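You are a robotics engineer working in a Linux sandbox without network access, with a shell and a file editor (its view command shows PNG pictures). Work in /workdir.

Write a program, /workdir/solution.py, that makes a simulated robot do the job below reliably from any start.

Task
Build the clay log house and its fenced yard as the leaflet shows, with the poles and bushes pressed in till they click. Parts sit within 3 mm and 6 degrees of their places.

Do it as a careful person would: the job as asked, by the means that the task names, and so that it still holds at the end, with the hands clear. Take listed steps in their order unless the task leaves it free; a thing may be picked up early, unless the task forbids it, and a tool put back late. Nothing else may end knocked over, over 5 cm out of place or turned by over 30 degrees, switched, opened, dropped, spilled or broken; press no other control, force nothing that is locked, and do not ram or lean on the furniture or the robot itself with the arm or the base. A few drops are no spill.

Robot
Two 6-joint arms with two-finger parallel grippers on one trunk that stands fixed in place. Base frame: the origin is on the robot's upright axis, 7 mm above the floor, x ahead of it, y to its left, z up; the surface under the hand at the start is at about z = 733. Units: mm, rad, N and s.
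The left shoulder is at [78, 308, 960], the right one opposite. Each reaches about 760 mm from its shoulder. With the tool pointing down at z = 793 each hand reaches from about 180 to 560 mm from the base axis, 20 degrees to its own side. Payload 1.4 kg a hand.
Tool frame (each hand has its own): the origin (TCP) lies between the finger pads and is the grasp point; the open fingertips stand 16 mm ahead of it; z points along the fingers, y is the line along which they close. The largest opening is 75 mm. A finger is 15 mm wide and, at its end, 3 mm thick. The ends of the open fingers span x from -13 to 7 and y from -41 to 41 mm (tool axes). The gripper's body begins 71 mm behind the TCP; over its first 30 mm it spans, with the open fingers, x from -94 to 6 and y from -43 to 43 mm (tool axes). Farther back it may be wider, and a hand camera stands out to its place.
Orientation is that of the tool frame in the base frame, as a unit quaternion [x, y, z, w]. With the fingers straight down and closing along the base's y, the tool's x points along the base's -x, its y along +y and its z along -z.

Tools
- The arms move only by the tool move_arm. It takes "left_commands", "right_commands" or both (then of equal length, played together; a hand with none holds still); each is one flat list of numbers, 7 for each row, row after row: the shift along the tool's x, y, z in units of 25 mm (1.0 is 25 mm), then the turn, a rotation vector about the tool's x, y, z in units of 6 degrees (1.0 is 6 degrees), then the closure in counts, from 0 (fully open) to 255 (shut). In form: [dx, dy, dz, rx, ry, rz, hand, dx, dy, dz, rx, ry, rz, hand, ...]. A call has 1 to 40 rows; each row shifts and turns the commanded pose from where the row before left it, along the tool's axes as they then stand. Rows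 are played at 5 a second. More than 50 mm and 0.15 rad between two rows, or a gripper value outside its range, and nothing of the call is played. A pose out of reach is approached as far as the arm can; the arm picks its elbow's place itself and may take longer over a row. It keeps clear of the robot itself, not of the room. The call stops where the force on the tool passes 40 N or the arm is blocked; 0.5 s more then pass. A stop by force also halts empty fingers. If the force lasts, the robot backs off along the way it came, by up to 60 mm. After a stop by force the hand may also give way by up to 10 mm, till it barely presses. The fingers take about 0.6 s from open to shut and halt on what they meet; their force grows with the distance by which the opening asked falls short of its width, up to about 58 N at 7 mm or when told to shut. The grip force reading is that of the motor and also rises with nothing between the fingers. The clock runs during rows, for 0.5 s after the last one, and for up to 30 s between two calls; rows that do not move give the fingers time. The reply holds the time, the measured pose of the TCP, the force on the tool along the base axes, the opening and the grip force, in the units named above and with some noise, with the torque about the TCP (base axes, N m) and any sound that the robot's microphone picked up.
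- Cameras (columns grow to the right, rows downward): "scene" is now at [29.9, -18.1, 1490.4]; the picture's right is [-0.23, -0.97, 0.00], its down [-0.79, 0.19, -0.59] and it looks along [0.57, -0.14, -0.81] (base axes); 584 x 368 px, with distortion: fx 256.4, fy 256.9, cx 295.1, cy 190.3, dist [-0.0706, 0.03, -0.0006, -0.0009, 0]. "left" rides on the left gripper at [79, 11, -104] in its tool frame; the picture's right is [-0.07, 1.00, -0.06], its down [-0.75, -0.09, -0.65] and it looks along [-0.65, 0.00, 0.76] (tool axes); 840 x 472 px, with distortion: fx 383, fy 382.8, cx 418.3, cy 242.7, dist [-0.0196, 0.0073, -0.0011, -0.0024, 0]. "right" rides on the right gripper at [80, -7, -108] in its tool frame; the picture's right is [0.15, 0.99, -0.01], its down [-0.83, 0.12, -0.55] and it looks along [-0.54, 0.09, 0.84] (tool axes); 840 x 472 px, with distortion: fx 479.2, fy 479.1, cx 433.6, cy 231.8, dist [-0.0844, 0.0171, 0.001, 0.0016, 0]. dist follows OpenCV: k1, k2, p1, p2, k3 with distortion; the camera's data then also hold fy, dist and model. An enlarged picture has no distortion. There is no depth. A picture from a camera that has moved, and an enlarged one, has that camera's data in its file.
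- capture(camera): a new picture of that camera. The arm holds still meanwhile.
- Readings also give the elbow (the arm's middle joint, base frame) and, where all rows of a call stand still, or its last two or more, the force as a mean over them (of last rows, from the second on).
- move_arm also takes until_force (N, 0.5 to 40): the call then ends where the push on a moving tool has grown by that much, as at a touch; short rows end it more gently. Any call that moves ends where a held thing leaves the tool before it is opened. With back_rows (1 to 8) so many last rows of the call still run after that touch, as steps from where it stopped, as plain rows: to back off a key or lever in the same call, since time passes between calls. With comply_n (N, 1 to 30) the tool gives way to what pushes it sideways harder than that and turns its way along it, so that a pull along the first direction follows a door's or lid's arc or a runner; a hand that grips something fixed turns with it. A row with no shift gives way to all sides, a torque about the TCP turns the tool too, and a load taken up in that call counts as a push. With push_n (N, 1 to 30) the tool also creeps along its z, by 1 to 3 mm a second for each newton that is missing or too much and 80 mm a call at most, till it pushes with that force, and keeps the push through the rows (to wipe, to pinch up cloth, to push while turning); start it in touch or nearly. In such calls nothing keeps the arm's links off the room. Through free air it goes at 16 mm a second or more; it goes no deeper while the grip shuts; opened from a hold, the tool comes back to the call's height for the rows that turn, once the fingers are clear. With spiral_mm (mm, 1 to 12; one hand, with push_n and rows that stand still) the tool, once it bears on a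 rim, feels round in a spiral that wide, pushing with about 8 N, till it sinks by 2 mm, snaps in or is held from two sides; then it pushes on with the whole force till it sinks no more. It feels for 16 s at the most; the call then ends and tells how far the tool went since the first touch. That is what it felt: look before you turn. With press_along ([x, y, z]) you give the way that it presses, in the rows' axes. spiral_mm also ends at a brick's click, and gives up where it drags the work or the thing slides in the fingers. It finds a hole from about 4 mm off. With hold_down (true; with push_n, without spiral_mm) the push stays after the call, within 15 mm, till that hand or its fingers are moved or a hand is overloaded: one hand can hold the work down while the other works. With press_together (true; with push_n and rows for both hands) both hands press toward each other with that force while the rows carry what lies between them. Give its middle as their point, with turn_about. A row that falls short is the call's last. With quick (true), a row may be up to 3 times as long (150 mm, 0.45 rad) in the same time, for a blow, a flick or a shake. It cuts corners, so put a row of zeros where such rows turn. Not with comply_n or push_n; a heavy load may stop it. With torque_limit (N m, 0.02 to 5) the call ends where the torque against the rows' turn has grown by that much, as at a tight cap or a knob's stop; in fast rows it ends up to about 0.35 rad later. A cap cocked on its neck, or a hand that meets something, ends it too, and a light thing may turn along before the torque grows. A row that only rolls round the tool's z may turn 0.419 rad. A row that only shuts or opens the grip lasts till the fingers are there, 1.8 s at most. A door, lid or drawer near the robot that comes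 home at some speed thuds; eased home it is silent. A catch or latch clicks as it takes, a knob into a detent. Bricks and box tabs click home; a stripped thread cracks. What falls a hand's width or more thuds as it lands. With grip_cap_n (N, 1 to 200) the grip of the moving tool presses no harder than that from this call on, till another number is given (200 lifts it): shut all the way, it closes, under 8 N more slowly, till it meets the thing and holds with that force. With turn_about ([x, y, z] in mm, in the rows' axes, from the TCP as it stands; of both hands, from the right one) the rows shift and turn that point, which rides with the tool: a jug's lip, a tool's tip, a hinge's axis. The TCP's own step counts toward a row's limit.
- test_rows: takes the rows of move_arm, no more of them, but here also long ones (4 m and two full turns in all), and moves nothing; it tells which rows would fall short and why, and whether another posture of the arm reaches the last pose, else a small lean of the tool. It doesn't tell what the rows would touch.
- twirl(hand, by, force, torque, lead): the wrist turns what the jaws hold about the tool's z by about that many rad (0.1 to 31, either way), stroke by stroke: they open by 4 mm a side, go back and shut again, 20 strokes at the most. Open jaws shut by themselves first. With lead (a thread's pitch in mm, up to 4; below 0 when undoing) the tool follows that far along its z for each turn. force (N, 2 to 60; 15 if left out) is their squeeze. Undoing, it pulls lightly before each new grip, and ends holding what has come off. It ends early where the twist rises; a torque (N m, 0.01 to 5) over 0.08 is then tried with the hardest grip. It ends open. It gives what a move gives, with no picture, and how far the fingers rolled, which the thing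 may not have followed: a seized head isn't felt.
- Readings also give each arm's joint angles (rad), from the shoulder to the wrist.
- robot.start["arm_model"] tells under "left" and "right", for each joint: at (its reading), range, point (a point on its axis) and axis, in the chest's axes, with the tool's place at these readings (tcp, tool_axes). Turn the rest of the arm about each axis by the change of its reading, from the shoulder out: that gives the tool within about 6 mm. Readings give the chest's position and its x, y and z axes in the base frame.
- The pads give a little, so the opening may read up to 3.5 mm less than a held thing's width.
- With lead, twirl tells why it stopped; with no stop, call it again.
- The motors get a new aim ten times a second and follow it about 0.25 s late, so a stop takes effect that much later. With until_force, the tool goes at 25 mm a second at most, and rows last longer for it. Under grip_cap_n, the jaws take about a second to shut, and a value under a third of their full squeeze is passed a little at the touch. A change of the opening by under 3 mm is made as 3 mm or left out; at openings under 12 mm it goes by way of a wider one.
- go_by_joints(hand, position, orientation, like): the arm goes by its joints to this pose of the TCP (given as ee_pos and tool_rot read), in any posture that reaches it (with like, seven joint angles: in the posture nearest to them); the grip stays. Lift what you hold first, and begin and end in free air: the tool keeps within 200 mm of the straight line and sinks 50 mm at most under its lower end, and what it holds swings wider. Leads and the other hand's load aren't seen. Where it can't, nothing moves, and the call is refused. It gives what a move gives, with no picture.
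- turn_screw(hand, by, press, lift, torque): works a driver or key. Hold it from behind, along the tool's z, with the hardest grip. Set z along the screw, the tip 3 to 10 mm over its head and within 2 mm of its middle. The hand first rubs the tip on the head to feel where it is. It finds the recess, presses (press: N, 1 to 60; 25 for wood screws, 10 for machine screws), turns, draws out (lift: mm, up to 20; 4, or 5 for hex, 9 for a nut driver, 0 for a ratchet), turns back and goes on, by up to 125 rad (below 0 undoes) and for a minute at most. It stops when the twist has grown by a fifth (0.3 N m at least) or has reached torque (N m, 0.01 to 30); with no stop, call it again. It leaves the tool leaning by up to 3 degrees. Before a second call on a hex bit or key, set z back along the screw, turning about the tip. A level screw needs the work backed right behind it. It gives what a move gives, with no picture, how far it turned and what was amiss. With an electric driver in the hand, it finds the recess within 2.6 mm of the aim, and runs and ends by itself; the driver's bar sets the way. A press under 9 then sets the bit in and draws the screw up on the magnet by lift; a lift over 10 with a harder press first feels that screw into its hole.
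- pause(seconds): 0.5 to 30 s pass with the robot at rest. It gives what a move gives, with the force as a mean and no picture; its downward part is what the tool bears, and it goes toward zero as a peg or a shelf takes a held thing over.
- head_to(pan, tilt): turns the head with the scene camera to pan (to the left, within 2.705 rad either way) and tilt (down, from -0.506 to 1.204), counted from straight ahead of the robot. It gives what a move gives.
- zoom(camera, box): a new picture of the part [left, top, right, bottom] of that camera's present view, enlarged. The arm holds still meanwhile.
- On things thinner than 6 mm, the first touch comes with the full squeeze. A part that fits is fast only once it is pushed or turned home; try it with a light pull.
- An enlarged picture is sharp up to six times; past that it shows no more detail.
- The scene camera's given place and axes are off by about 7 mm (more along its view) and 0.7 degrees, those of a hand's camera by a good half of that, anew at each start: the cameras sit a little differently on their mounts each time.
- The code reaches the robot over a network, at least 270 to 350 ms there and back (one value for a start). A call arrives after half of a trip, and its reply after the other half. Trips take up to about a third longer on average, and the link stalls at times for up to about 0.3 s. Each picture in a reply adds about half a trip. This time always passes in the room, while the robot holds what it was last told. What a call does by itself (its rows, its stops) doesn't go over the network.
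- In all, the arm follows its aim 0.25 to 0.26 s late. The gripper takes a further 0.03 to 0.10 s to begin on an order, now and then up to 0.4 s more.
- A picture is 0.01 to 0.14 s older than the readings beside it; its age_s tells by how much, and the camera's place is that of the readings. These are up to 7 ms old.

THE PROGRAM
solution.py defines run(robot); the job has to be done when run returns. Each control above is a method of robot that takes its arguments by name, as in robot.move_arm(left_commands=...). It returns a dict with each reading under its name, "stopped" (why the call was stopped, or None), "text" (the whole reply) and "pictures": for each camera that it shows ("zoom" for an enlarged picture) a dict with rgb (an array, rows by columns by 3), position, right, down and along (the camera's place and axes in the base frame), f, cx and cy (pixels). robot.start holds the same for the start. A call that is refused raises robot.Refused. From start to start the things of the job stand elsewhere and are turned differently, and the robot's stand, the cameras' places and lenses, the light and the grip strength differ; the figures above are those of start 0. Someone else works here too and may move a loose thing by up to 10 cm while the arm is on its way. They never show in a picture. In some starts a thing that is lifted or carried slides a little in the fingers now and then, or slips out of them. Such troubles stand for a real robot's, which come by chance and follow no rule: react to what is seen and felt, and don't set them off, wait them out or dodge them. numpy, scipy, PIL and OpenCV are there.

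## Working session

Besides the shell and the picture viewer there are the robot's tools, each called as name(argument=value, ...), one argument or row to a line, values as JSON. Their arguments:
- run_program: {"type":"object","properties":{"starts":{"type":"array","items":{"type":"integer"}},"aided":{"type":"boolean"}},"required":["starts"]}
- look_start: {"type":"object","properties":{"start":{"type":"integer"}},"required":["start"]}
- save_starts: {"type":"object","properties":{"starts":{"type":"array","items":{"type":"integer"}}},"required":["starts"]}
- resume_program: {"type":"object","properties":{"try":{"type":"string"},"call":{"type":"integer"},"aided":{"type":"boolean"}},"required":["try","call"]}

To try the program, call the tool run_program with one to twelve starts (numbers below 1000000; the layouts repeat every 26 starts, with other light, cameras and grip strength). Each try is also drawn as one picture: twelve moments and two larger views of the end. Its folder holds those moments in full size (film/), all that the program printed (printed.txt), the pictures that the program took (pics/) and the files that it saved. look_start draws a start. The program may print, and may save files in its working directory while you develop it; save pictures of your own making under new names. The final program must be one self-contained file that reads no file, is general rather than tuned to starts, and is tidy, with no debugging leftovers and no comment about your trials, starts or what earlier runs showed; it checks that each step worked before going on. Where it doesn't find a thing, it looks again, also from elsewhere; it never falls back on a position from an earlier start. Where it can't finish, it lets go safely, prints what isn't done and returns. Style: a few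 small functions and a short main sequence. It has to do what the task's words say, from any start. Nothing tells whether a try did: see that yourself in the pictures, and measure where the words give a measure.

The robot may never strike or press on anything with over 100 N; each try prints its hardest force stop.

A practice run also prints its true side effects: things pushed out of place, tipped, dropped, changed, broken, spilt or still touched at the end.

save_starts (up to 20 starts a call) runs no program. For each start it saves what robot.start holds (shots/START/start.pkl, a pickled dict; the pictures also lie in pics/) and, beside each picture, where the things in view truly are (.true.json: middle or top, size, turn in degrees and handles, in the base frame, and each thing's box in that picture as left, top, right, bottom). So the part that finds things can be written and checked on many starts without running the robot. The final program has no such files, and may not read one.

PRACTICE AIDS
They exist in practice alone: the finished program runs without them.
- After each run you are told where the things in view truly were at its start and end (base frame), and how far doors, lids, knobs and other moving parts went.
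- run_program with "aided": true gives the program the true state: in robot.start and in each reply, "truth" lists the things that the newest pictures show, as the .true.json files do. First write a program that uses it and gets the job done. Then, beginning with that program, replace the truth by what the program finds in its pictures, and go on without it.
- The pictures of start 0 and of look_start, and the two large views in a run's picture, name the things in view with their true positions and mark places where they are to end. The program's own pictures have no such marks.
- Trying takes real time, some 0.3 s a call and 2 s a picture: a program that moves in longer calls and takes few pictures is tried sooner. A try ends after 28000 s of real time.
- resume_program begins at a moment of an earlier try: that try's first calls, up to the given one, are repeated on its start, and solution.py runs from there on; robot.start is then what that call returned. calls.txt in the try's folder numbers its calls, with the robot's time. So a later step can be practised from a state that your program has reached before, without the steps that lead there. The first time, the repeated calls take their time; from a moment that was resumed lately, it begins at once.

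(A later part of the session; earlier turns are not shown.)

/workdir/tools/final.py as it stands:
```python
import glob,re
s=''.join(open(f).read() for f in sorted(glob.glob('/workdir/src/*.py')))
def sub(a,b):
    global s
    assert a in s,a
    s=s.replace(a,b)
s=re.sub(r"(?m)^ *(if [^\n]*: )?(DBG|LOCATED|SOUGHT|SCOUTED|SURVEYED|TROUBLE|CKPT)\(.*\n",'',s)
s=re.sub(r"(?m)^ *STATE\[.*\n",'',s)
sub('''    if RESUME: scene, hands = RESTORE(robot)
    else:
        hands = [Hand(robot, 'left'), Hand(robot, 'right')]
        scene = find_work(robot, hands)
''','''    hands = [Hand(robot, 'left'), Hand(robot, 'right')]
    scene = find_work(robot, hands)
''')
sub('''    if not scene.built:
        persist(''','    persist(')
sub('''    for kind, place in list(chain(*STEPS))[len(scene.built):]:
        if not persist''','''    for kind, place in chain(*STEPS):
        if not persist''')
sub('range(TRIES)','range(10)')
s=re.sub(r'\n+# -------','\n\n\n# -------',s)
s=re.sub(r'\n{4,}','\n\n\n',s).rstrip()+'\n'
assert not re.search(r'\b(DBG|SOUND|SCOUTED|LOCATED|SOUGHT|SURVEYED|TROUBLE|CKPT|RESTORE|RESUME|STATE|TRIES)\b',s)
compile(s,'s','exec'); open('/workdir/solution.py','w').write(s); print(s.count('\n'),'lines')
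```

```bash
cd /workdir && cp -r src /tmp/src_bak15 && python3 tools/final.py && sed -n 1,520p solution.py
```

```text
2594 lines
"""Builds the clay log house and its fenced yard, in the leaflet's order.

The head camera finds the lawn and the parts. The lawn's speckles then serve as the target that calibrates both
arms and that ties each close picture to the work. One hand carries a part, the other watches it from the side.
Lengths are in mm, joint angles in rad, other angles in degrees. Poses are 4 x 4 matrices.
"""
from collections import Counter, namedtuple
from contextlib import suppress
from functools import cached_property, lru_cache
from itertools import chain, permutations, product

import cv2
import numpy as np
from numpy.linalg import inv, norm
from scipy.optimize import least_squares
from scipy.spatial.transform import Rotation


class Trouble(Exception):
    """A step did not work out."""


class Lost(Trouble):
    """Something is not where it was thought to be."""


class Stuck(Trouble):
    """The arms have no way to do a step."""


# ---------------------------------------------------------------- poses

def shift(x=0.0, y=0.0, z=0.0):
    pose = np.eye(4)
    pose[:3, 3] = x, y, z
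    return pose


def turn(axis, degrees):
    i, j = {'x': (1, 2), 'y': (2, 0), 'z': (0, 1)}[axis]
    pose, angle = np.eye(4), np.radians(degrees)
    pose[i, i] = pose[j, j] = np.cos(angle)
    pose[j, i], pose[i, j] = np.sin(angle), -np.sin(angle)
    return pose


def twist(vector):
    """The pose that a shift and a rotation vector stand for."""
    pose = shift(*vector[:3])
    pose[:3, :3] = cv2.Rodrigues(np.radians(vector[3:6]))[0]
    return pose


def untwist(pose):
    return np.r_[pose[:3, 3], np.degrees(Rotation.from_matrix(pose[:3, :3]).as_rotvec())]


def apply(pose, points):
    return np.asarray(points, float) @ pose[:3, :3].T + pose[:3, 3]


def nudged(pose, vector):
    """The pose, shifted and turned about its own origin along the outer axes."""
    return shift(*pose[:3, 3]) @ twist(vector) @ shift(*-pose[:3, 3]) @ pose


def difference(pose, other):
    """The nudge that takes other to pose."""
    return np.r_[pose[:3, 3] - other[:3, 3], untwist(pose @ inv(other))[3:]]


def heading(vector):
    return np.degrees(np.arctan2(vector[1], vector[0]))


def upright(pose):
    return shift(*pose[:3, 3]) @ turn('z', heading(pose[:, 0]))


def unit(vectors):
    return vectors / np.maximum(norm(vectors, axis=-1, keepdims=True), 1e-9)


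DOWN = turn('y', 180)


# ---------------------------------------------------------------- the parts
# A shape is a list of convex pieces, each given by its corner points. A part's x runs along it, its y through it
# and its z upward, from the middle of the face on which it sits.

def rod(start, end, radius, cap, flat=1.0):
    """A bar along x or z with rounded ends; flat narrows it across y."""
    start, end = np.array(start, float), np.array(end, float)
    along, angles = unit(end - start), np.radians(np.arange(0, 360, 22.5))
    ring = radius * (np.outer(np.cos(angles), (0, 1, 0)) + flat * np.outer(np.sin(angles), np.cross(along, (0, 1, 0))))
    return np.vstack([tip + sign * along * cap * inset + ring * (1 - cap / radius * lack)
                      for tip, sign in ((start, 1), (end, -1)) for inset, lack in ((0, 0.8), (0.3, 0.27), (0.85, 0))])


def block(xs, ys, zs):
    return np.array(list(product(xs, ys, zs)), float)


def prism(outline, half):
    return np.array([(x, y, z) for x, z in outline for y in (-half, half)], float)


def logs(start, end, *courses):
    return [rod((start, 0, 9 * k + 4.5), (end, 0, 9 * k + 4.5), 5.5, 3.8, 0.85) for k in courses]


def peg(x, length):
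    return rod((x, 0, -length), (x, 0, 2), 3, 1.8)


def fence(half, pickets):
    return ([rod((x, 0, 0), (x, 0, 31), 4.5, 3) for x in (-half, half)]
            + [rod((x, 0, 3.5), (x, 0, 27.5), 3.2, 2.8) for x in pickets]
            + [rod((-half, 0, z), (half, 0, z), 1.8, 1) for z in (10.5, 21.5)])


def gable_top():
    return ([prism([(side * 52, 27), (side * 5.5, 62.5), (side * 5.5, 27)], 5.1) for side in (-1, 1)]
            + [block((-6, 6), (-5, 5), (27, 56))])


def roof_slopes():
    outline = np.array([(60.6, 0), (63, 3.3), (0, 51), (0, 45.7)])
    return [prism(outline * (side, 1), 25)[:, [1, 0, 2]] for side in (-1, 1)]


def roof_moss():
    outline = np.array([(59, 6), (60.5, 8), (5, 49.5), (5, 46.5)])
    verges = [prism(outline * (side, 1), 2.5)[:, [1, 0, 2]] + (22.5, 0, 0) for side in (-1, 1)]
    return [np.vstack([block((-25, 25), (-6, 6), (48, 60)), block((-23, 23), (-4, 4), (62.3,))]), *verges]


def directions(count):
    """Unit vectors, spread evenly from straight up to straight down."""
    up, around = np.linspace(1, -1, count), 2.39996 * np.arange(count)
    return np.c_[np.sqrt(1 - up ** 2) * np.cos(around), np.sqrt(1 - up ** 2) * np.sin(around), up]


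def patch(x, y, half_x, half_y):
    return block((x - half_x, x + half_x), (y - half_y, y + half_y), (RACK_TOP,))


RACK_TOP, LAWN_THICKNESS = 14, 18
HALVES = {'lawn': (95, 100), 'wall rack': (140, 120), 'yard rack': (140, 120)}
BALL_MIDDLE = shift(z=10.8)
ROSES = np.array([apply(turn('z', 30 * k) @ turn('y', slope), (0, 0, 11.38))
                  for k, slope in enumerate([0] + [47.3, 88.6] * 6)])
SLOTS = list(product((-68, 68), (-87, -29, 29, 87)))
WALLS = ('lower side wall', 'window wall', 'plain end wall', 'doorway wall', 'gable')
SHAPES = {  # pieces by their stuff; later ones show in front of earlier ones
    'lower side wall': {'clay': logs(-43, 43, 0, 1, 2) + logs(-27, 27, 3)},
    'window wall': {'clay': logs(-43, 43, 0, 1) + logs(-27, 27, 2)},
    'plain end wall': {'clay': logs(-36, 36, 0, 1, 2) + logs(-52, 52, 3)},
    'doorway wall': {'clay': logs(-36, -11, 0, 1, 2) + logs(11, 36, 0, 1, 2) + logs(-52, 52, 3)},
    'gable': {'clay': logs(-36, 36, 0, 1) + logs(-52, 52, 2) + gable_top()},
    'door': {'dark': [block((-10, 10), (-3, 3), (-8, 26))]},
    'short fence': {'wood': [peg(-19, 8), peg(19, 8)], 'fence': fence(19, [0])},
    'long fence': {'wood': [peg(-36, 8), peg(36, 8)], 'fence': fence(36, [-12, 12])},
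    'pole': {'wood': [peg(0, 7)], 'dark': [rod((0, 0, 0), (0, 0, 42), 6, 2.5), rod((0, 0, 40), (0, 0, 60), 6, 4)],
             'fence': [rod((0, 0, 41.5), (0, 0, 48.5), 6.7, 1)]},
    'bush': {'wood': [peg(0, 7)], 'roses': [apply(BALL_MIDDLE, 11.7 * directions(200))]},
    'beam': {'timber': [rod((-47.5, 0, 5), (47.5, 0, 5), 5, 1)]},
    'roof half': {'tile': roof_slopes(), 'moss': roof_moss()},
    'wall rack': {'wood': [patch(0, 0, 140, 120)], 'dark': [patch(x, y, 53, 6.2) for x, y in SLOTS]},
    'yard rack': {'wood': [patch(0, 0, 140, 120)],
                  'dark': [patch(78.5, -37.5, 49, 3), patch(25.5, -91.5, 3, 3), patch(90.5, -91.5, 3, 3)]},
    'lawn': {'moss': [block((-95, 95), (-100, 100), (-LAWN_THICKNESS, 0))]},
    'dowel': {'wood': [rod((0, 0, 0), (0, 0, 60), 2, 2)]},
    'table': {'wood': [block((0, 1000), (-900, 900), (-300, 0))]},
    'trunk': {'dark': [block((-100, 165), (-415, 415), (700, 897))]},
    'neck': {'dark': [block((-100, 60), (-70, 70), (897, 1500))]},
    'room wall': {'paint': [block((-700, 700), (0, 500), (-500, 900))]},
    'window sill': {'paint': [block((-700, -120), (-60, 0), (375, 460))]},
}
SHAPES['upturned bush'] = dict(reversed(SHAPES['bush'].items()))
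TONES = {  # least and most redness and brightness, beside the lawn's
    'clay': ((0.7, -0.35), (1.3, 0)), 'fence': ((0.55, -0.2), (1.1, 0.3)), 'dark': ((0.45, -0.6), (1, -0.15)),
    'wood': ((0.35, -0.05), (0.75, 0.3)), 'tile': ((0.45, -0.3), (1, 0.1)), 'moss': ((-0.2, -0.2), (0.15, 0.1)),
    'timber': ((0.45, -0.08), (0.75, 0.3)), 'roses': ((0, -0.2), (1.1, 0.15))}
SEATS = {  # where parts stand in the racks
    'wall rack': [(WALLS, shift(x, y, 5)) for x, y in SLOTS],
    'yard rack': [((kind,), shift(x, y, RACK_TOP)) for kind, xs, y in (
        ('long fence', (-85, 20), 15.5), ('door', (108,), 15.5), ('short fence', (-102, -24.5), -39),
        ('pole', (-99, -44), -91.5)) for x in xs],
}


def pair(x, y, z=0, yaw=0):
    return [shift(side * x, y, z) @ turn('z', yaw) for side in (-1, 1)]


STEPS = [  # the leaflet's steps: each part with its place on the lawn
    [('lower side wall', place) for place in pair(42, 38, 0, 90)],
    [('door', shift(0, 5))],
    [('doorway wall', shift(0, 5)), ('plain end wall', shift(0, 71))],
    [('short fence', place) for place in pair(43, -86)] + [('long fence', place) for place in pair(82, -12, 0, 90)],
    [('bush', place) for place in pair(42, -48)] + [('pole', place) for place in pair(82, 84)],
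    [('window wall', place) for place in pair(42, 38, 36, 90)],
    [('gable', shift(0, y, 36)) for y in (5, 71)],
    [('beam', shift(0, 38, 92) @ turn('z', 90))],
    [('roof half', shift(0, 38 + side * 25.7, 57) @ turn('z', side * 90)) for side in (-1, 1)],
]
KIT = [kind for step in STEPS for kind, _ in step]
STANDING = {  # what stays up on a flat top, with the turns in which to look for it
    'roof half': range(0, 360, 8), **dict.fromkeys(WALLS, range(0, 180, 4)), 'beam': range(0, 180, 3), 'bush': [0]}
FALLEN = {  # the pitches and rolls in which a part comes to rest on a flat top
    **dict.fromkeys(KIT, ((0, 90),)), **dict.fromkeys(('door', *WALLS), ((0, 0), (0, 90))),
    'roof half': ((0, 0), (-90, 0), (90, 0), (0, -137), (0, 137)),
    'pole': ((90, 0),), 'beam': ((0, 0),), 'bush': ((51, 0),)}


def ball_lying(tilt=51):
    """The pose of a bush on the ground; at the least tilt its peg touches too."""
    return shift(z=12) @ turn('y', tilt) @ inv(BALL_MIDDLE)


def pieces_of(kind, pose):
    return [apply(pose, piece) for pieces in SHAPES[kind].values() for piece in pieces]


@lru_cache(None)
def marks(kind):
    """Points spread over a part."""
    points = np.hstack([np.linspace(piece, piece.mean(0), 6) for piece in pieces_of(kind, np.eye(4))]).reshape(-1, 3)
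    chosen, distances = [], 1000 - points[:, 2]
    while distances.max() > 9:
        chosen.append(points[distances.argmax()])
        distances = np.minimum(distances, norm(points - chosen[-1], axis=1))
    return np.array(chosen)


def grounded(kind, pose):
    """The pose, shifted so that the part touches the ground with its middle over the origin."""
    return shift(*-apply(pose, marks(kind).mean(0))[:2], -np.vstack(pieces_of(kind, pose))[:, 2].min()) @ pose


def attitudes(kind, tilts, step):
    """Poses of a part on the ground at these pitches and rolls, turned all round."""
    rests = [grounded(kind, turn('y', pitch) @ turn('x', roll)) for pitch, roll in tilts]
    return [turn('z', yaw) @ rest for rest in rests for yaw in range(0, 360, 45 if kind == 'bush' else step)]


class Thing:
    misses = 0  # how often the fingers have shut on nothing where it seemed to be

    def __init__(self, kind, pose):
        self.kind, self.pose = kind, pose

    @property
    def pieces(self):
        return pieces_of(self.kind, self.pose)

    @property
    def points(self):
        return apply(self.pose, marks(self.kind))

    @property
    def middle(self):
        return self.points.mean(0)


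def all_pieces(things):
    return [piece for thing in things for piece in thing.pieces]


# ---------------------------------------------------------------- pictures

class View:
    """A picture without distortion, with its lens matrix and its camera's pose."""

    def __init__(self, rgb, lens, pose):
        self.rgb, self.lens, self.pose = rgb, lens, pose
        self.cover = self.grass = None  # what hides the thing sought; the lawn's colour in this picture's light

    @cached_property
    def colours(self):
        """Redness, blueness and, with less weight, brightness; shade changes them little."""
        return np.log(blur(self.rgb, 0.6) + 12) @ np.float32([[1, -1, 0], [0, -0.7, 0.7], [0.15, 0.2, 0.05]]).T

    def mask(self, pieces):
        image = np.zeros(self.rgb.shape[:2], np.uint8)
        for piece in pieces:
            if apply(inv(self.pose), piece)[:, 2].min() > 5:
                cv2.fillConvexPoly(image, cv2.convexHull(self.project(piece).round().astype(np.int32)), 1)
        return image

    def hide(self, pieces):
        """Marks what other things take up of the picture."""
        self.cover = cv2.dilate(self.mask(pieces), np.ones((5, 5)))

    def project(self, points):
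        rays = apply(inv(self.pose), points) @ self.lens.T
        return rays[..., :2] / np.maximum(rays[..., 2:], 5)

    def ray(self, pixels):
        pixels = np.asarray(pixels, float)
        return unit(np.insert(pixels, 2, 1, -1) @ inv(self.lens).T @ self.pose[:3, :3].T)

    def ground(self, point, height):
        """Where the line of sight through a point comes to a height."""
        sight = point - self.pose[:3, 3]
        return point + sight * (height - point[2]) / sight[2]

    def scale(self, point):
        """Pixels to the mm at a point."""
        return self.lens[0, 0] / max(apply(inv(self.pose), point)[2], 20)

    def flat(self, plane, half, step):
        """The picture laid onto a square of a plane, and the map from there to its own pixels."""
        grid = [[step, 0, -half], [0, step, -half], [0, 0, 1]]
        mapping = self.lens @ (inv(self.pose) @ plane)[:3, [0, 1, 3]] @ grid
        size = round(2 * half / step) + 1
        flags = cv2.INTER_LINEAR | cv2.WARP_INVERSE_MAP
        return cv2.warpPerspective(self.rgb, mapping, (size, size), flags=flags), mapping

    def locate(self, points, pixels, guess, level):
        """The pose, near a guess, of a board whose points show at these pixels; it lies about like the pose level."""
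        def misfits(change):
            pose = guess @ twist(change)
            return np.r_[(self.project(apply(pose, points)) - pixels).ravel(), 100 * pose[:3, 2] @ level[:3, :2]]

        return guess @ twist(least_squares(misfits, np.zeros(6), loss='soft_l1').x)


def as_view(picture):
    pose = shift(*picture['position'])
    pose[:3, :3] = Rotation.from_matrix(np.c_[picture['right'], picture['down'], picture['along']]).as_matrix()
    lens = np.array([[picture['f'], 0, picture['cx']], [0, picture['f'], picture['cy']], [0, 0, 1]])
    return View(picture['rgb'], lens, pose)


def enlarge(robot, camera, whole, point, times):
    """A new picture round a point, so many times larger than the camera's whole view."""
    size = np.array(robot.start['pictures'][camera]['rgb'].shape[1::-1])
    half = size / 2 / np.clip(times, 1, 6)
    middle = np.clip(whole.project(point), half, size - half)
    box = np.r_[middle - half, middle + half].round(2).tolist()
    return as_view(robot.zoom(camera=camera, box=box)['pictures']['zoom'])


def blur(image, sigma):
    return cv2.GaussianBlur(image.astype(np.float32), (0, 0), sigma)


def sample(image, pixels, outside=0):
    pixels = np.asarray(pixels, np.float32)
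    values = cv2.remap(image, pixels.reshape(len(pixels), -1, 2), None, cv2.INTER_LINEAR, borderValue=outside)
    return values.reshape(pixels.shape[:-1] + image.shape[2:])


def summit(scores):
    """Column and row of the highest score, to a fraction of a pixel."""
    inner = scores[1:-1, 1:-1]
    row, column = np.add(np.unravel_index(inner.argmax(), inner.shape), 1)
    before, top, after = np.c_[scores[row, column - 1:column + 2], scores[row - 1:row + 2, column]]
    return [column, row] + vertex(before, top, after)


def vertex(before, top, after):
    return np.clip((before - after) / (2 * np.minimum(before - 2 * top + after, -1e-6)), -1, 1)


def through(mapping, pixels):
    return cv2.perspectiveTransform(np.array([pixels], float), mapping)[0]


class Head:
    """The scene camera."""

    def __init__(self, robot, pan):
        self.robot, self.correction = robot, np.eye(4)
        robot.head_to(pan=pan, tilt=1.05)
        self.whole = self.overview()

    def overview(self):
        rows, columns = self.robot.start['pictures']['scene']['rgb'].shape[:2]
        return as_view(self.robot.zoom(camera='scene', box=[0, 0, columns, rows])['pictures']['zoom'])

    def look(self, point, times):
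        view = enlarge(self.robot, 'scene', self.whole, point, times)
        view.pose = self.correction @ view.pose
        return view

    def plan(self, height):
        whole = self.overview()
        whole.pose = self.correction @ whole.pose
        return plan_of(whole, lambda point: self.look(point, 4), height)


def plan_of(whole, look, height, rows=730):
    """The table as if a camera looked straight down on it, at 1 mm a pixel, pieced together from enlarged pictures."""
    x, y, z = whole.pose[:3, 3]
    lens = np.array([[z - height, 0, 800 - y], [0, z - height, 880 - x], [0, 0, 1]])
    plan = View(np.zeros((rows, 1520, 3)), lens, shift(x, y, z) @ turn('z', 90) @ DOWN)
    wide, _ = repaint(whole, plan)
    plan.rgb, best = wide.copy(), 0
    for point in product((270, 500, 720), (-520, -160, 200, 560), [height]):
        if sample(wide, plan.project([point])).any():
            tile, margin = repaint(look(point), plan)
            tile = np.dstack([matched(tile[..., k], wide[..., k], margin > 8) for k in range(3)])
            plan.rgb[margin > best] = tile[margin > best]
            best = np.maximum(best, margin)
    return plan


def repaint(view, plan):
    """A picture turned into the plan's, and how far each pixel lies from its border."""
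    mapping = view.lens @ view.pose[:3, :3].T @ plan.pose[:3, :3] @ inv(plan.lens)
    margin = cv2.distanceTransform(np.pad(np.ones(np.subtract(view.rgb.shape[:2], 4), np.uint8), 2), cv2.DIST_C, 3)
    flags = cv2.INTER_LINEAR | cv2.WARP_INVERSE_MAP
    return [cv2.warpPerspective(image, mapping, plan.rgb.shape[1::-1], flags=flags) for image in (view.rgb, margin)]


def matched(channel, model, where):
    """A colour channel, exposed like the model's."""
    gain = np.median((model[where] + 1.0) / (channel[where] + 1.0))
    return np.clip(channel * gain, 0, 255).astype(np.uint8)


# ---------------------------------------------------------------- the lawn

HOLES = np.array([(side * x, y, 0.0) for side in (-1, 1)
                  for x, y in ((62, -86), (24, -86), (82, -48), (42, -48), (82, 24), (82, 84))])
STONES = np.array([(1.5, -88, 0), (-1.5, -66, 0), (1.5, -44, 0), (-1.5, -22, 0)])
DOWELS = np.array([(x, y, 0.0) for x in (-42, 42) for y in (5, 71)])
GRAIN = 0.4  # mm a pixel in maps of the lawn


def speckles(rgb):
    light = np.log(rgb[..., :2].sum(2) + 20.0)
    return np.clip(blur(light, 0.8) - blur(light, 3), -0.15, 0.15)


def spot_lawn(view):
    """Roughly where the lawn's top is: the greenest square, with its stones to the front."""
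    plane, half, step = shift(450, 0, 755), 400, 2
    rgb = view.flat(plane, half, step)[0] + 10.0
    green = blur(np.log(rgb[..., 1] / rgb[..., 0]) + 0.3 * np.log(rgb[..., 1] / rgb[..., 2]), 1.5)
    _, level, _, (column, row) = cv2.minMaxLoc(cv2.blur(green, (75, 75)))
    mask = (green > (level + np.median(green)) / 2).astype(np.uint8)
    labels = cv2.connectedComponents(cv2.morphologyEx(mask, cv2.MORPH_OPEN, np.ones((9, 9))))[1]
    counts = np.bincount(labels[max(row - 30, 0):row + 30, max(column - 30, 0):column + 30].ravel(), minlength=2)
    middle, size, angle = cv2.minAreaRect(np.argwhere(labels == counts[1:].argmax() + 1)[:, ::-1])
    if not 160 < step * min(size) <= step * max(size) < 250:
        raise Trouble('the lawn is not in sight')
    poses = [plane @ shift(*np.multiply(middle, step) - half) @ turn('z', angle + k) for k in (0, 90, 180, 270)]
    spots = [((apply(inv(plane) @ pose, STONES) + half) / step).round().astype(int) for pose in poses]
    return poses[np.argmin([green[at[:, 1], at[:, 0]].mean() for at in spots])]


class Lawn(Thing):
    """The lawn's pose, and the pattern of its grass by which any picture of it is located."""

    def __init__(self, head):
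        super().__init__('lawn', spot_lawn(head.whole))
        view = head.look(self.pose[:3, 3], 5.5)
        self.pose = spot_lawn(view)
        for reach in (20, 6, 3):
            self.pose = self.by_holes(view, reach)
        self.pattern = speckles(view.flat(self.pose, 100, GRAIN)[0])

    def by_holes(self, view, reach):
        rgb, mapping = view.flat(self.pose, 120, GRAIN)
        shade = np.clip(rgb[..., 1] / cv2.medianBlur(rgb[..., 1], 51).clip(1), 0.45, 0.9).astype(np.float32)
        hole = blur(np.hypot(*np.mgrid[-14:15, -14:15]) > 3.35 / GRAIN, 1)
        scores = cv2.matchTemplate(shade, hole, cv2.TM_CCOEFF_NORMED)
        corners = ((HOLES[:, :2] + 120) / GRAIN).round().astype(int) - 14 - reach
        found = [summit(scores[j:j + 2 * reach + 1, i:i + 2 * reach + 1]) + (i + 14, j + 14) for i, j in corners]
        pose = self.agreed(view, HOLES, found, mapping, self.pose, 3, 7)
        if pose is None:
            raise Trouble("the lawn's holes are not in sight")
        return pose

    def agreed(self, view, points, found, mapping, guess, slack, quorum):
        """The pose on which most of the matches agree, or None."""
        if len(points) < quorum:
            return None
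        points, found = np.array(points, float), np.array(found, float)
        good = cv2.findHomography(points[:, :2] / GRAIN, found, cv2.RANSAC, slack, maxIters=5000)[1].ravel() > 0
        if good.sum() < quorum or np.linalg.eigvalsh(np.cov(points[good, :2].T))[0] < 40:
            return None
        return view.locate(points[good], through(mapping, found[good]), guess, self.pose)

    def by_patches(self, view, guess, reach, slack):
        rgb, mapping = view.flat(guess, 100 + reach * GRAIN, GRAIN)
        seen, points, found = speckles(rgb), [], []
        for j, i in product(range(6, 464, 19), range(18, 452, 18)):
            patch = self.pattern[j:j + 33, i:i + 33]
            scores = cv2.matchTemplate(seen[j:j + 33 + 2 * reach, i:i + 33 + 2 * reach], patch, cv2.TM_CCOEFF_NORMED)
            if patch.std() > 0.015 and 0.55 < scores[1:-1, 1:-1].max() < 0.999:
                points.append(((i + 16) * GRAIN - 100, (j + 16) * GRAIN - 100, 0))
                found.append(summit(scores) + (i + 16, j + 16))
        return self.agreed(view, points, found, mapping, guess, slack, 16)

    def by_keypoints(self, view):
        rgb, mapping = view.flat(self.pose, 260, GRAIN)
        sift = cv2.SIFT_create(8000)
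        (known, marks), (seen, candidates) = [sift.detectAndCompute((128 + 800 * image).astype(np.uint8), None)
                                              for image in (self.pattern, speckles(rgb))]
        if len(seen) < 20:
            return None
        pairs = [a for a, b in cv2.BFMatcher().knnMatch(marks, candidates, 2) if a.distance < 0.8 * b.distance]
        points = [(*np.multiply(known[pair.queryIdx].pt, GRAIN) - 100, 0) for pair in pairs]
        return self.agreed(view, points, [seen[pair.trainIdx].pt for pair in pairs], mapping, self.pose, 4, 10)

    def seen_in(self, view):
        """The lawn's pose as this picture has it, or None."""
        pose = self.by_patches(view, self.pose, 20, 2)
        if pose is None:
            pose = self.by_keypoints(view)
        for reach, slack in ((8, 2), (3, 1)):
            pose = None if pose is None else self.by_patches(view, pose, reach, slack)
        return pose
```

```bash
cd /workdir && sed -n 520,1000p solution.py
```

```text
# ---------------------------------------------------------------- finding shapes by their outlines
# Below the height called foot, along its own z, a shape is hidden in a slot or a hole.

WHOLE = -100


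def outline(view, kind, pose, spacing, foot=WHOLE):
    """Points along a shape's outline in a picture, with their outward directions there and their stuff."""
    stuffs = np.array([k for k, pieces in enumerate(SHAPES[kind].values()) for _ in pieces])
    scale, points, normals, owners, hulls = view.scale(pose[:3, 3]), [], [], [], []
    for owner, corners in enumerate(pieces_of(kind, pose)):
        pixels = view.project(corners)
        order = cv2.convexHull(pixels.astype(np.float32), returnPoints=False).ravel()
        sides = pixels[np.roll(order, -1)] - pixels[order]
        run = np.cumsum([0, *norm(sides, axis=1)])
        share, side = np.modf(np.interp(np.arange(1e-3, run[-1], spacing * scale), run, range(len(run))))
        side, outward = side.astype(int), unit(sides[:, ::-1] * (1, -1))
        start, end = corners[order[side]], corners[np.roll(order, -1)[side]]
        points.append(start + share[:, None] * (end - start))
        normals.append(outward[side])
        owners += [owner] * len(side)
        hulls.append((outward, (outward * pixels[order]).sum(1)))
    points, normals, owners = np.vstack(points), np.vstack(normals), np.array(owners)
    beside, free = view.project(points) + 0.8 * scale * normals, apply(inv(pose), points)[:, 2] > foot
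    for owner, (outward, levels) in enumerate(hulls):
        free &= ((beside @ outward.T - levels).max(1) > 0.1 * scale) | (stuffs[owners] > stuffs[owner])
    return points[free], normals[free], stuffs[owners[free]]


@lru_cache(4)
def edge_field(view, shrink, pixel):
    """The direction of the edge at each pixel of the shrunken picture, as a vector at the doubled angle."""
    colours = blur(cv2.resize(view.colours, None, fx=shrink, fy=shrink, interpolation=cv2.INTER_AREA), 0.6)
    down, right = np.gradient(colours, pixel, axis=(0, 1))
    field = np.dstack([(right ** 2 - down ** 2).sum(2), 2 * (right * down).sum(2)])
    field /= (right ** 2 + down ** 2).sum(2, keepdims=True) + 0.018 ** 2
    return field.astype(np.float32)


def sweep(view, kind, poses, reach, pixel, foot=WHOLE):
    """Slides the outline from each pose by up to so many mm; gives for each the best score, with its pose."""
    shrink = 1 / pixel / view.scale(poses[0][:3, 3])
    field, steps, found = edge_field(view, shrink, pixel).copy(), int(reach / pixel) + 1, []
    field[cv2.resize(view.cover, field.shape[1::-1]) > 0] = 0
    for pose in poses:
        points, normals, _ = outline(view, kind, pose, pixel, foot)
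        pixels = (view.project(points) * shrink + (shrink - 1) / 2).round().astype(int)
        low, size = pixels.min(0), np.ptp(pixels, axis=0) + 1
        template = np.zeros((size[1], size[0], 2), np.float32)
        np.add.at(template, tuple((pixels - low).T[::-1]), np.c_[normals ** 2 @ (1, -1), 2 * normals.prod(1)])
        start = np.clip(low - steps, -size // 2, field.shape[1::-1])
        span = np.maximum(np.minimum(low + steps, field.shape[1::-1] - size // 2) - start, 2) + size
        window = cv2.warpAffine(field, np.c_[np.eye(2), -start], span.tolist(), flags=cv2.INTER_NEAREST)
        scores = cv2.matchTemplate(window, template, cv2.TM_CCORR) / len(points)
        sight = points.mean(0) - view.pose[:3, 3]
        ray = view.ray(view.project(points.mean(0)) + (start + summit(scores) - low) / shrink)
        found.append((scores.max(), shift(*ray * (sight[2] / ray[2] if ray[2] < -0.3 else norm(sight)) - sight) @ pose))
    return found


def best_first(options):
    return sorted(options, key=lambda option: -option[0])


def search(view, kind, poses, reach, pixel=1.5, foot=WHOLE):
    return best_first(sweep(view, kind, poses, reach, pixel, foot))


def edges_near(view, kind, pose, foot, reach):
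    """For each point of the visible outline, how far outside it the shape's colour ends, and how clearly."""
    scale = view.scale(pose[:3, 3])
    points, normals, stuffs = outline(view, kind, pose, 1.2, foot)
    pixels = view.project(points)
    free = sample(view.cover, pixels + normals * scale, 1) == 0
    points, normals, stuffs, pixels = points[free], normals[free], stuffs[free], pixels[free]
    if len(points) == 0:
        return points, normals, np.zeros(0), np.zeros(0)
    step = max(0.2, 0.5 / scale)
    count = int(reach / step) + 5
    offsets = step * np.arange(-count, count + 1)
    profiles = sample(view.colours, pixels[:, None] + scale * offsets[:, None] * normals[:, None])
    unlike = np.zeros(profiles.shape[:2])
    for stuff in set(stuffs):
        own = profiles[stuffs == stuff]
        inner = own[:, abs(offsets + 1.5).argmin()]
        tones = np.array_split(inner[inner[:, 0].argsort()], 3 if list(SHAPES[kind])[stuff] == 'roses' else 1)
        unlike[stuffs == stuff] = np.min([norm(own - np.median(tone, 0), axis=2) for tone in tones if len(tone)], 0)
    rise = unlike[:, 5:-1] - unlike[:, 1:-5]
    before, top, after = rise[:, :-2], rise[:, 1:-1].clip(0), rise[:, 2:]
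    clear = (top >= np.maximum(before, after)) * top / (top + 0.08) / (1 + (unlike[:, :-8] / 0.4) ** 2)
    best = np.arange(len(points)), (clear / (1 + (offsets[4:-4] / reach) ** 2)).argmax(1)
    return points, normals, offsets[4:-4][best[1]] + step * vertex(before[best], top[best], after[best]), clear[best]


def fit(views, kind, guess, spread, foot=WHOLE):
    """The pose that best suits the pictures and a guess with this spread, and how much of the outline shows."""
    pose, firmness = guess, np.diag(1.0 / np.square(spread))
    for reach in (4, 3, 2, 1.5):
        slopes, offsets, clear = [], [], []
        for view in views:
            points, normals, gaps, strengths = edges_near(view, kind, pose, foot, reach)
            own = apply(inv(pose), points)
            moves = [view.project(apply(pose @ twist(0.01 * axis), own)) - view.project(points) for axis in np.eye(6)]
            slopes.append((moves * normals).sum(2).T / 0.01 / view.scale(pose[:3, 3]))
            offsets.append(gaps)
            clear.append(strengths)
        slopes, offsets, clear = np.vstack(slopes), np.concatenate(offsets), np.concatenate(clear)
        change, pull = np.zeros(6), firmness @ untwist(inv(pose) @ guess)
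        for slack in reach * np.array([1, 0.5, 0.35, 0.35]):
            weighted = slopes.T * clear / (1 + ((offsets - slopes @ change) / slack) ** 2) ** 2 * 2
            change = np.linalg.solve(weighted @ slopes + firmness, weighted @ offsets + pull)
        pose = pose @ twist(change)
    return (clear * (abs(offsets - slopes @ change) < 1)).sum() / (len(clear) + 10), pose


def rose_hearts(view, middle, reach=28):
    """The pixels of the pale dots amid red that show within so many mm of a point, the clearest first."""
    scale, angles = view.scale(middle), np.radians(np.arange(0, 360, 30))
    pale = blur(np.log(view.rgb[..., 2] + 20.0), 0.6 * scale)
    dots = pale - blur(pale, 1.5 * scale)
    peaks = np.argwhere(((dots == cv2.dilate(dots, np.ones((9, 9)))) & (dots > 0.06))[1:-1, 1:-1])[:, ::-1] + 1
    found = []
    for column, row in peaks[norm(peaks - view.project(middle), axis=1) < reach * scale]:
        petals = (column, row) + 1.9 * scale * np.c_[np.cos(angles), np.sin(angles)]
        redder = np.percentile(sample(view.colours, petals)[:, 0], 70) - view.colours[row, column, 0]
        darker = pale[row, column] - np.percentile(sample(pale, petals), 70)
        if redder > 0.35 and darker > 0.15:
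            pixel = summit(dots[row - 1:row + 2, column - 1:column + 2]) + (column - 1, row - 1)
            found.append((redder * darker, pixel))
    return np.array([pixel for _, pixel in best_first(found)]).reshape(-1, 2)


def bush_in(view, guess, spread):
    """How well a bush shows near a guess, and its pose by the pattern of its roses."""
    def pairing(ball):
        """For each rose the nearest heart, how far off that is, and how well the rose should show."""
        gaps = norm(view.project(apply(ball, ROSES))[:, None] - hearts, axis=2) / scale
        frontal = unit(ROSES) @ unit(apply(inv(ball), view.pose[:3, 3]))
        return hearts[gaps.argmin(1)], gaps.min(1), (2.5 * frontal - 0.75).clip(0, 1)

    def misfits(change):
        ball = rough @ twist(change)
        misses = (view.project(apply(ball, ROSES)) - nearest).T / scale * shown * (gaps < 0.8)
        return np.r_[misses.ravel() / 0.06, (ball[:3, 3] - middle) / spread]

    middle = (guess @ BALL_MIDDLE)[:3, 3]
    scale, hearts, options = view.scale(middle), rose_hearts(view, middle)[:9], [(0, guess)]
    triples = [three for three in map(np.array, permutations(hearts, 3)) if np.ptp(three, axis=0).max() < 13 * scale]
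    for three, corners in product(triples, ([0, 1, 3], [1, 2, 3], [2, 3, 4])):
        for turned, shifted in zip(*cv2.solveP3P(ROSES[corners], three, view.lens, None, cv2.SOLVEPNP_AP3P)[1:]):
            ball = view.pose @ twist(np.r_[shifted, np.degrees(turned)].ravel())
            if norm(ball[:3, 3] - middle) < 40:
                _, gaps, shown = pairing(ball)
                options.append((shown @ np.interp(gaps, (0, 1), (0.1, -0.05)), ball))
    score, rough = best_first(options)[0]
    if score < 0.2:
        return 0, guess
    nearest, gaps, shown = pairing(rough)
    pose = rough @ twist(least_squares(misfits, np.zeros(6), loss='soft_l1', f_scale=2).x)
    axis = np.cross(guess[:3, 2], pose[:3, 2])
    tilt = unit(axis) * np.degrees(np.arctan2(norm(axis), guess[:3, 2] @ pose[:3, 2]))
    return score, nudged(guess @ BALL_MIDDLE, np.r_[pose[:3, 3] - middle, tilt]) @ inv(BALL_MIDDLE)


# ---------------------------------------------------------------- the arms

UPPER_ARM, FOREARM, FOREARM_BEND, WRIST = 264, 252.24, 0.2402, 74
HAND, CAMERA = shift(44, 0, 166.3), (85, 0, -115)
JOINT_LOW = np.array([-2.58, -1.53, 0.3, -1.53, 0.04, -2.05])
JOINT_HIGH = np.array([3.0, 2.05, 3.05, 1.53, 3.1, 2.05])
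STIFFNESS = np.array([80e3, 80e3, 80e3, 10e3, 10e3, 10e3])  # N mm / rad
LAG = np.array([0.005, 0.013, 0.006, 0.006, 0.010, 0.007])  # by which friction holds the joints back
RUN_UP = np.array([0.012, 0, 0.012, 0.025, 0.025, 0.025])  # which gets them all moving
PLAY = np.array([0.0015, 0.004, 0.002, 0.008, 0.008, 0.005])  # within which it is of no use to correct them


class Arm:
    """One arm with its gripper and camera. Poses and angles are the true ones unless they are called read."""

    def __init__(self, robot, name):
        self.robot, self.name = robot, name
        self.side = 1 if name == 'right' else -1
        self.shoulder = self.read_shoulder = np.array([60, -300 * self.side, 960.0])
        self.offsets = np.zeros(6)
        self.opening, self.clicks = 75, 0
        self.note(robot.start)
        self.command = self.read
        camera = as_view(robot.start['pictures'][name])
        self.lens = camera.lens
        self.mount = self.read_mount = inv(self.read) @ camera.pose

    def links(self, angles):
        """The shoulder, the elbow and the two wrist joints."""
        slopes = np.cumsum(angles[1:4]) - [0, FOREARM_BEND, 0]
        steps = np.c_[np.sin(slopes), np.zeros(3), np.cos(slopes)] * [[UPPER_ARM], [FOREARM], [WRIST]]
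        swing = turn('z', np.degrees(self.side * angles[0]))
        return self.shoulder + apply(swing, np.cumsum([(20, 0, 0), *steps], 0))

    def forward(self, angles):
        swing, *pitches, lean, roll = np.degrees(angles)
        wrist = shift(*self.links(angles)[-1]) @ turn('z', self.side * swing) @ turn('y', sum(pitches))
        return wrist @ turn('x', self.side * (lean - 90)) @ turn('z', self.side * roll) @ HAND

    def inverse(self, pose):
        """The joint angles for a pose; one that is too far off is drawn in at its height."""
        x, y, z = apply(pose, -HAND[:3, 3]) - self.shoulder
        axes = turn('z', -heading((x, y))) @ pose
        pitch = np.arctan2(axes[0, 2], axes[2, 2]) % (2 * np.pi)
        up = np.clip(z - WRIST * np.cos(pitch), -500, 500)
        out = min(np.hypot(x, y) - 20 - WRIST * np.sin(pitch), np.sqrt(513 ** 2 - up ** 2))
        bend = np.arccos(max((out ** 2 + up ** 2 - UPPER_ARM ** 2 - FOREARM ** 2) / (2 * UPPER_ARM * FOREARM), -1))
        upper = np.arctan2(out, up) - np.arctan2(FOREARM * np.sin(bend), UPPER_ARM + FOREARM * np.cos(bend))
        lean, roll = -np.arcsin(np.clip(axes[1, 2], -1, 1)), np.arctan2(axes[1, 0], axes[1, 1])
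        return np.array([self.side * np.arctan2(y, x), upper, bend + FOREARM_BEND,
                         pitch - upper - bend - FOREARM_BEND, np.pi / 2 + self.side * lean, self.side * roll])

    def camera_room(self, angles):
        """How far the camera stays from the upper arm."""
        upper_arm = np.linspace(*self.links(angles)[:2], 9)
        return norm(upper_arm - apply(self.forward(angles), CAMERA), axis=1).min() - 85

    def slack(self, pose):
        """How many mm a pose lies within the arm's reach; a joint's limit counts like a lever of 200 mm."""
        angles = self.inverse(pose)
        links = self.links(angles)
        stretch = 506 - norm(links[2] - links[0]) - norm(links[3] - apply(pose, -HAND[:3, 3]))
        least = min(stretch, 200 * (np.minimum(angles - JOINT_LOW, JOINT_HIGH - angles).min() - 0.08))
        return least if least < 0 else min(least, self.camera_room(angles))

    def jacobian(self, angles, held=np.eye(4)):
        """How a pose that rides with the tool is nudged by each joint."""
        here = self.forward(angles) @ held
        return np.array([difference(self.forward(angles + step) @ held, here) for step in 1e-5 * np.eye(6)]).T / 1e-5

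    def adjust(self, errors):
        """Takes on the errors of the six joints (degrees), of the camera's mount (a twist) and of the shoulder."""
        self.offsets, self.mount = np.radians(errors[:6]), self.read_mount @ twist(errors[6:12])
        change = self.read_shoulder + errors[12:] - self.shoulder
        self.shoulder = self.shoulder + change
        self.read, self.command = shift(*change) @ self.read, shift(*change) @ self.command

    def note(self, reply):
        self.reply = reply
        self.clicks += 'snap' in reply.get('text', '')
        self.read = self.forward(np.delete(reply[self.name + '_joint angles'], 2))
        self.read[:3, 3] = reply[self.name + '_ee_pos'] + self.shoulder - self.read_shoulder
        self.width = reply[self.name + '_grip_width']

    @property
    def angles(self):
        return self.inverse(self.read) + self.offsets

    @property
    def pose(self):
        return self.forward(self.angles)

    @property
    def aim(self):
        """The joint angles last commanded."""
        return self.inverse(self.command) + self.offsets

    def jump(self, angles):
        """Goes quickly by the joints through free air."""
        target = self.forward(angles - self.offsets)
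        position = target[:3, 3] - self.shoulder + self.read_shoulder
        try:
            self.note(self.robot.go_by_joints(hand=self.name, position=position.tolist(),
                                              orientation=Rotation.from_matrix(target[:3, :3]).as_quat().tolist(),
                                              like=np.insert(angles - self.offsets, 2, 0).tolist()))
            self.command = target
        except self.robot.Refused:
            self.play([angles])
        self.heed()

    def heed(self):
        if self.reply['stopped'] or 'out of reach' in self.reply['text']:
            self.command = self.read
            raise Trouble(self.reply['stopped']) if self.reply['stopped'] else Stuck(f'the {self.name} arm falls short')

    def play(self, path, **options):
        """Goes through a list of joint angles, one row each, or more where a step is too long for one."""
        rows = []
        for last, angles in zip([self.aim, *path], path):
            for count in range(2, 200):
                poses = [self.forward(between - self.offsets) for between in np.linspace(last, angles, count)[1:]]
                steps = np.array([untwist(inv(a) @ b) for a, b in zip([self.command, *poses], poses)])
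                if norm(steps[:, :3], axis=1).max() < 48 and norm(steps[:, 3:], axis=1).max() < 8.4:
                    break
            rows += [[*step[:3] / 25, *step[3:] / 6, round(255 * (1 - self.opening / 75))] for step in steps]
            self.command = poses[-1]
        for first in range(0, len(rows), 40):
            commands = {self.name + '_commands': np.ravel(rows[first:first + 40]).tolist()}
            self.note(self.robot.move_arm(**commands, **options))
            self.heed()

    def leading(self, angles):
        """The command that takes the joints to these angles against their friction."""
        way = np.sign(angles - self.angles)
        lead = way * np.clip((self.aim - self.angles) * way, LAG, 3 * LAG)
        return np.where(abs(angles - self.angles) > PLAY, angles + lead, self.aim)

    def straining(self, angles, force):
        """What has to be added to the command for the soft joints to exert a force."""
        return np.array(force) @ self.jacobian(angles, shift(z=12))[:3] / STIFFNESS

    def line(self, start, goal, step, force=(0, 0, 0)):
        """Commands for a straight way, so many mm a row, at whose end the tool exerts a force."""
        change = difference(goal, start)
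        shares = np.linspace(0, 1, int(max(norm(change) / step, norm(force) / 5)) + 2)
        path = np.array([self.inverse(nudged(start, change * share)) for share in shares])
        lead = LAG * np.clip(np.diff(path, axis=0) * len(path) / 0.01, -1, 1)
        return list(path[1:] + lead + np.outer(shares[1:], self.straining(path[-1], force)))

    def slide(self, goal, step=15, force=(0, 0, 0)):
        self.play(self.line(self.pose, goal, step, force))

    def settle(self, goal, within):
        """Corrects the tool's pose till it is within so many mm and degrees."""
        for _ in range(3):
            if (abs(difference(goal, self.pose)) > within).any():
                self.play([self.leading(self.inverse(goal))])

    def stroke(self, goal, length):
        """Comes straight down to a pose, always with the same run-up, so that the joints trail alike each time."""
        path = [self.inverse(shift(z=height) @ goal) for height in np.arange(0, length + 13, 4)[::-1]]
        run_up = RUN_UP * np.sign(path[0] - path[-1] + 1e-3)
        self.jump(path[0] + run_up)
        self.play([path[1] + run_up / 2, *path[3:]])

    def set_jaws(self, opening):
        """Takes the strain off the arm, then moves the fingers."""
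        strain = abs(self.aim - self.angles).max()
        if strain > 0.03 or not self.opening:
            self.play(list(np.linspace(self.aim, self.angles, int(strain / 0.06) + 2)[1:]))
        self.opening = min(opening, 75)
        self.play([self.aim])

    def haul(self, way, force, most):
        """Drags or pushes something over the table, with the force that it turns out to need, up to the most."""
        start, way = self.pose, np.append(way, 0)
        force = force * unit(way)
        for share in [*np.linspace(0, 1, int(norm(way) / 25) + 2)[1:], 1]:
            goal = shift(*share * way) @ start
            angles = self.inverse(goal)
            self.play(list(np.linspace(self.aim, angles + self.straining(angles, force), 5)[1:]))
            force = np.clip(force + 0.12 * difference(goal, self.pose)[:3], -most, most)

    def look(self, point, radius):
        """A new picture that shows so many mm round a point."""
        whole = View(None, self.lens, self.pose @ self.mount)
        view = enlarge(self.robot, self.name, whole, point, self.lens[1, 2] / radius / whole.scale(point))
        self.read = shift(*self.shoulder - self.read_shoulder) @ view.pose @ inv(self.read_mount)
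        view.pose = self.pose @ self.mount
        return view

    def gazing(self, point, distance, bearing, dip, roll=0):
        """The tool's pose from which the camera sees a point beyond the fingers, along a bearing and downward."""
        camera = shift(*point) @ turn('z', bearing - 90) @ turn('x', -90 - dip) @ shift(z=-distance)
        return camera @ turn('z', 180 + roll) @ turn('x', -10) @ inv(self.mount)

    @property
    def parked(self):
        return shift(330, self.shoulder[1], 1190) @ turn('y', -48) @ DOWN

    def rise(self):
        self.jump(self.inverse(self.parked))


# ---------------------------------------------------------------- calibration

FINGERTIPS = np.array([(6.3, -39, 15.7), (6.3, 39, 15.7)])


def fingertip_rays(views, tool):
    """The directions, in the camera's axes, of the tips of the open fingers, which alone are dull in all views."""
    light = np.max([blur(2.0 * view.rgb.max(2) - view.rgb.min(2), 1) for view in views], 0)
    view, rays = views[-1], []
    for tip, flank in zip(view.project(apply(tool, FINGERTIPS)), view.project(apply(tool, FINGERTIPS - (6, 0, 10)))):
        along = unit(tip - flank)
        offset = np.dstack(np.mgrid[:light.shape[0], :light.shape[1]][::-1]) - tip
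        near = norm(offset, axis=2) < 0.17 * view.lens[0, 0]
        dark = near & (light < np.percentile(light[near], (2, 50)) @ (0.6, 0.4))
        labels = cv2.connectedComponents(dark.astype(np.uint8))[1]
        finger = offset[labels == np.bincount(labels[dark]).argmax()]
        front = (finger @ along).max()
        end = finger[finger @ along > front - 0.005 * view.lens[0, 0]].mean(0)
        rays.append(view.ray(tip + end + along * (front - end @ along)) @ view.pose[:3, :3])
    return np.array(rays)


def varied_postures(arm, point, count):
    """Postures, as unlike as may be, in which the arm looks at a point from high over the table's middle."""
    postures, eyes = [], product((170, 250, 330, 410), (-30, 50, 130, 210, 290), (1000, 1070, 1140))
    for (x, y, z), roll in product(eyes, (-60, -20, 20, 60)):
        sight = point - (x, -arm.side * y, z)
        dip = np.degrees(np.arcsin(-unit(sight)[2]))
        pose = arm.gazing(point, norm(sight), heading(sight), dip, roll)
        angles = arm.inverse(pose)
        if dip > 35 and pose[2, 3] > 910 and arm.slack(pose) > 5 and abs(arm.links(angles)[:, 1]).max() < 340:
            postures.append(angles)
    chosen = [arm.aim]
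    for _ in range(count):
        chosen.append(max(postures, key=lambda angles: norm((angles - chosen) * (2, 2, 1, 1, 1, 0.4), axis=1).min()))
    return sorted(chosen[1:], key=lambda angles: angles[5])


def sightings(arm, lawn):
    """Joint readings, each with the lawn's pose in the camera's frame, and the directions of the fingertips."""
    found, tips = [], []
    arm.adjust(np.zeros(15))
    for number, angles in enumerate(varied_postures(arm, lawn.pose[:3, 3], 9)):
        arm.jump(angles)
        view = arm.look(lawn.pose[:3, 3], 140)
        seen = lawn.seen_in(view)
        if seen is not None:
            found.append((arm.angles, inv(view.pose) @ seen))
        if number % 3 == 2:
            tips.append(arm.look(apply(arm.pose, FINGERTIPS.mean(0)), 38))
    if len(found) < 4:
        raise Trouble(f'the {arm.name} camera does not make out the lawn')
    rays = fingertip_rays(tips, arm.pose)
    arm.rise()
    return found, rays


def calibrate(arms, head, lawn):
    """Finds the errors of the joints' readings and of the cameras' places, with the lawn's true pose."""
    data = [sightings(arm, lawn) for arm in arms]
    by_head, level = lawn.pose, upright(lawn.pose)
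    seen = lawn.seen_in(head.look(by_head[:3, 3], 5.5))
    if seen is None or norm(difference(seen, by_head)) > 3:
        raise Lost('the lawn has moved')

    def misfits(values):
        lawn.pose = level @ shift(*values[30:33]) @ turn('z', values[33])
        out = [values[30:] / (10, 10, 10, 0.8)]
        for arm, (found, rays), errors in zip(arms, data, values[:30].reshape(2, 15)):
            arm.adjust(errors)
            out.append(errors / np.repeat((3, 6, 0.3, 8, 1.5), (6, 3, 3, 2, 1)))
            out.append((unit(apply(inv(arm.mount), FINGERTIPS)) - rays).ravel() / 0.002)
            out += [difference(arm.forward(angles + arm.offsets), lawn.pose @ inv(arm.mount @ seen))
                    / np.repeat((1, 0.2), 3) for angles, seen in found]
        return np.concatenate(out)

    rough = least_squares(misfits, np.zeros(34), loss='soft_l1', f_scale=3, ftol=1e-3).x
    misfits(least_squares(misfits, rough, loss='cauchy', f_scale=3, ftol=1e-4).x)
    head.correction = lawn.pose @ inv(by_head)


# ---------------------------------------------------------------- what lies on the table

def colour_doubt(view, thing, foot):
    """How far the colours within a thing's outline are from what they should be."""
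    def area(pieces):
        return view.mask([apply(thing.pose, np.maximum(piece, (-np.inf, -np.inf, foot))) for piece in pieces])

    covered, doubts = view.cover.copy(), []
    for stuff, pieces in reversed(SHAPES[thing.kind].items()):
        colours = view.colours[cv2.erode(area(pieces), np.ones((3, 3))) > covered]
        covered |= area(pieces)
        if len(colours) < 60 * view.scale(thing.pose[:3, 3]) ** 2:
            continue
        tone, (greenest, reddest) = np.median(colours, 0), np.percentile(colours[:, 0], (3, 97))
        beside = TONES[stuff][0] if view.grass is None else (tone - view.grass)[::2]
        doubts.append(norm(beside - np.clip(beside, *TONES[stuff])))
        if stuff == 'roses' or thing.kind == 'window wall':
            motley = 0.6 if stuff == 'roses' else np.clip(4 * facing(view, thing.pose), 0.2, 0.6)
            doubts.append(max(0, motley - (reddest - greenest)))
        elif stuff == 'clay':
            doubts.append(max(0, (norm(colours - tone, axis=1) > 0.25).mean() - 0.08, tone[0] - greenest - 0.45))
        if thing.kind == 'doorway wall':
            gap = view.colours[area(logs(-11, 11, 0, 1, 2)) > cv2.dilate(covered, np.ones((3, 3)))]
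            doubts.append(0.5 * max(0, (norm(gap - tone, axis=1) < 0.2).sum() / (len(gap) + 10) - 0.4))
    return sum(doubts or [0.3])


def verge_doubt(views, pose):
    """How far a roof half lacks the moss on its ridge and on the verge at its x, where that should show best."""
    def redness(view, pieces):
        values = view.colours[view.mask([apply(pose, piece) for piece in pieces]) > view.cover][:, 0]
```

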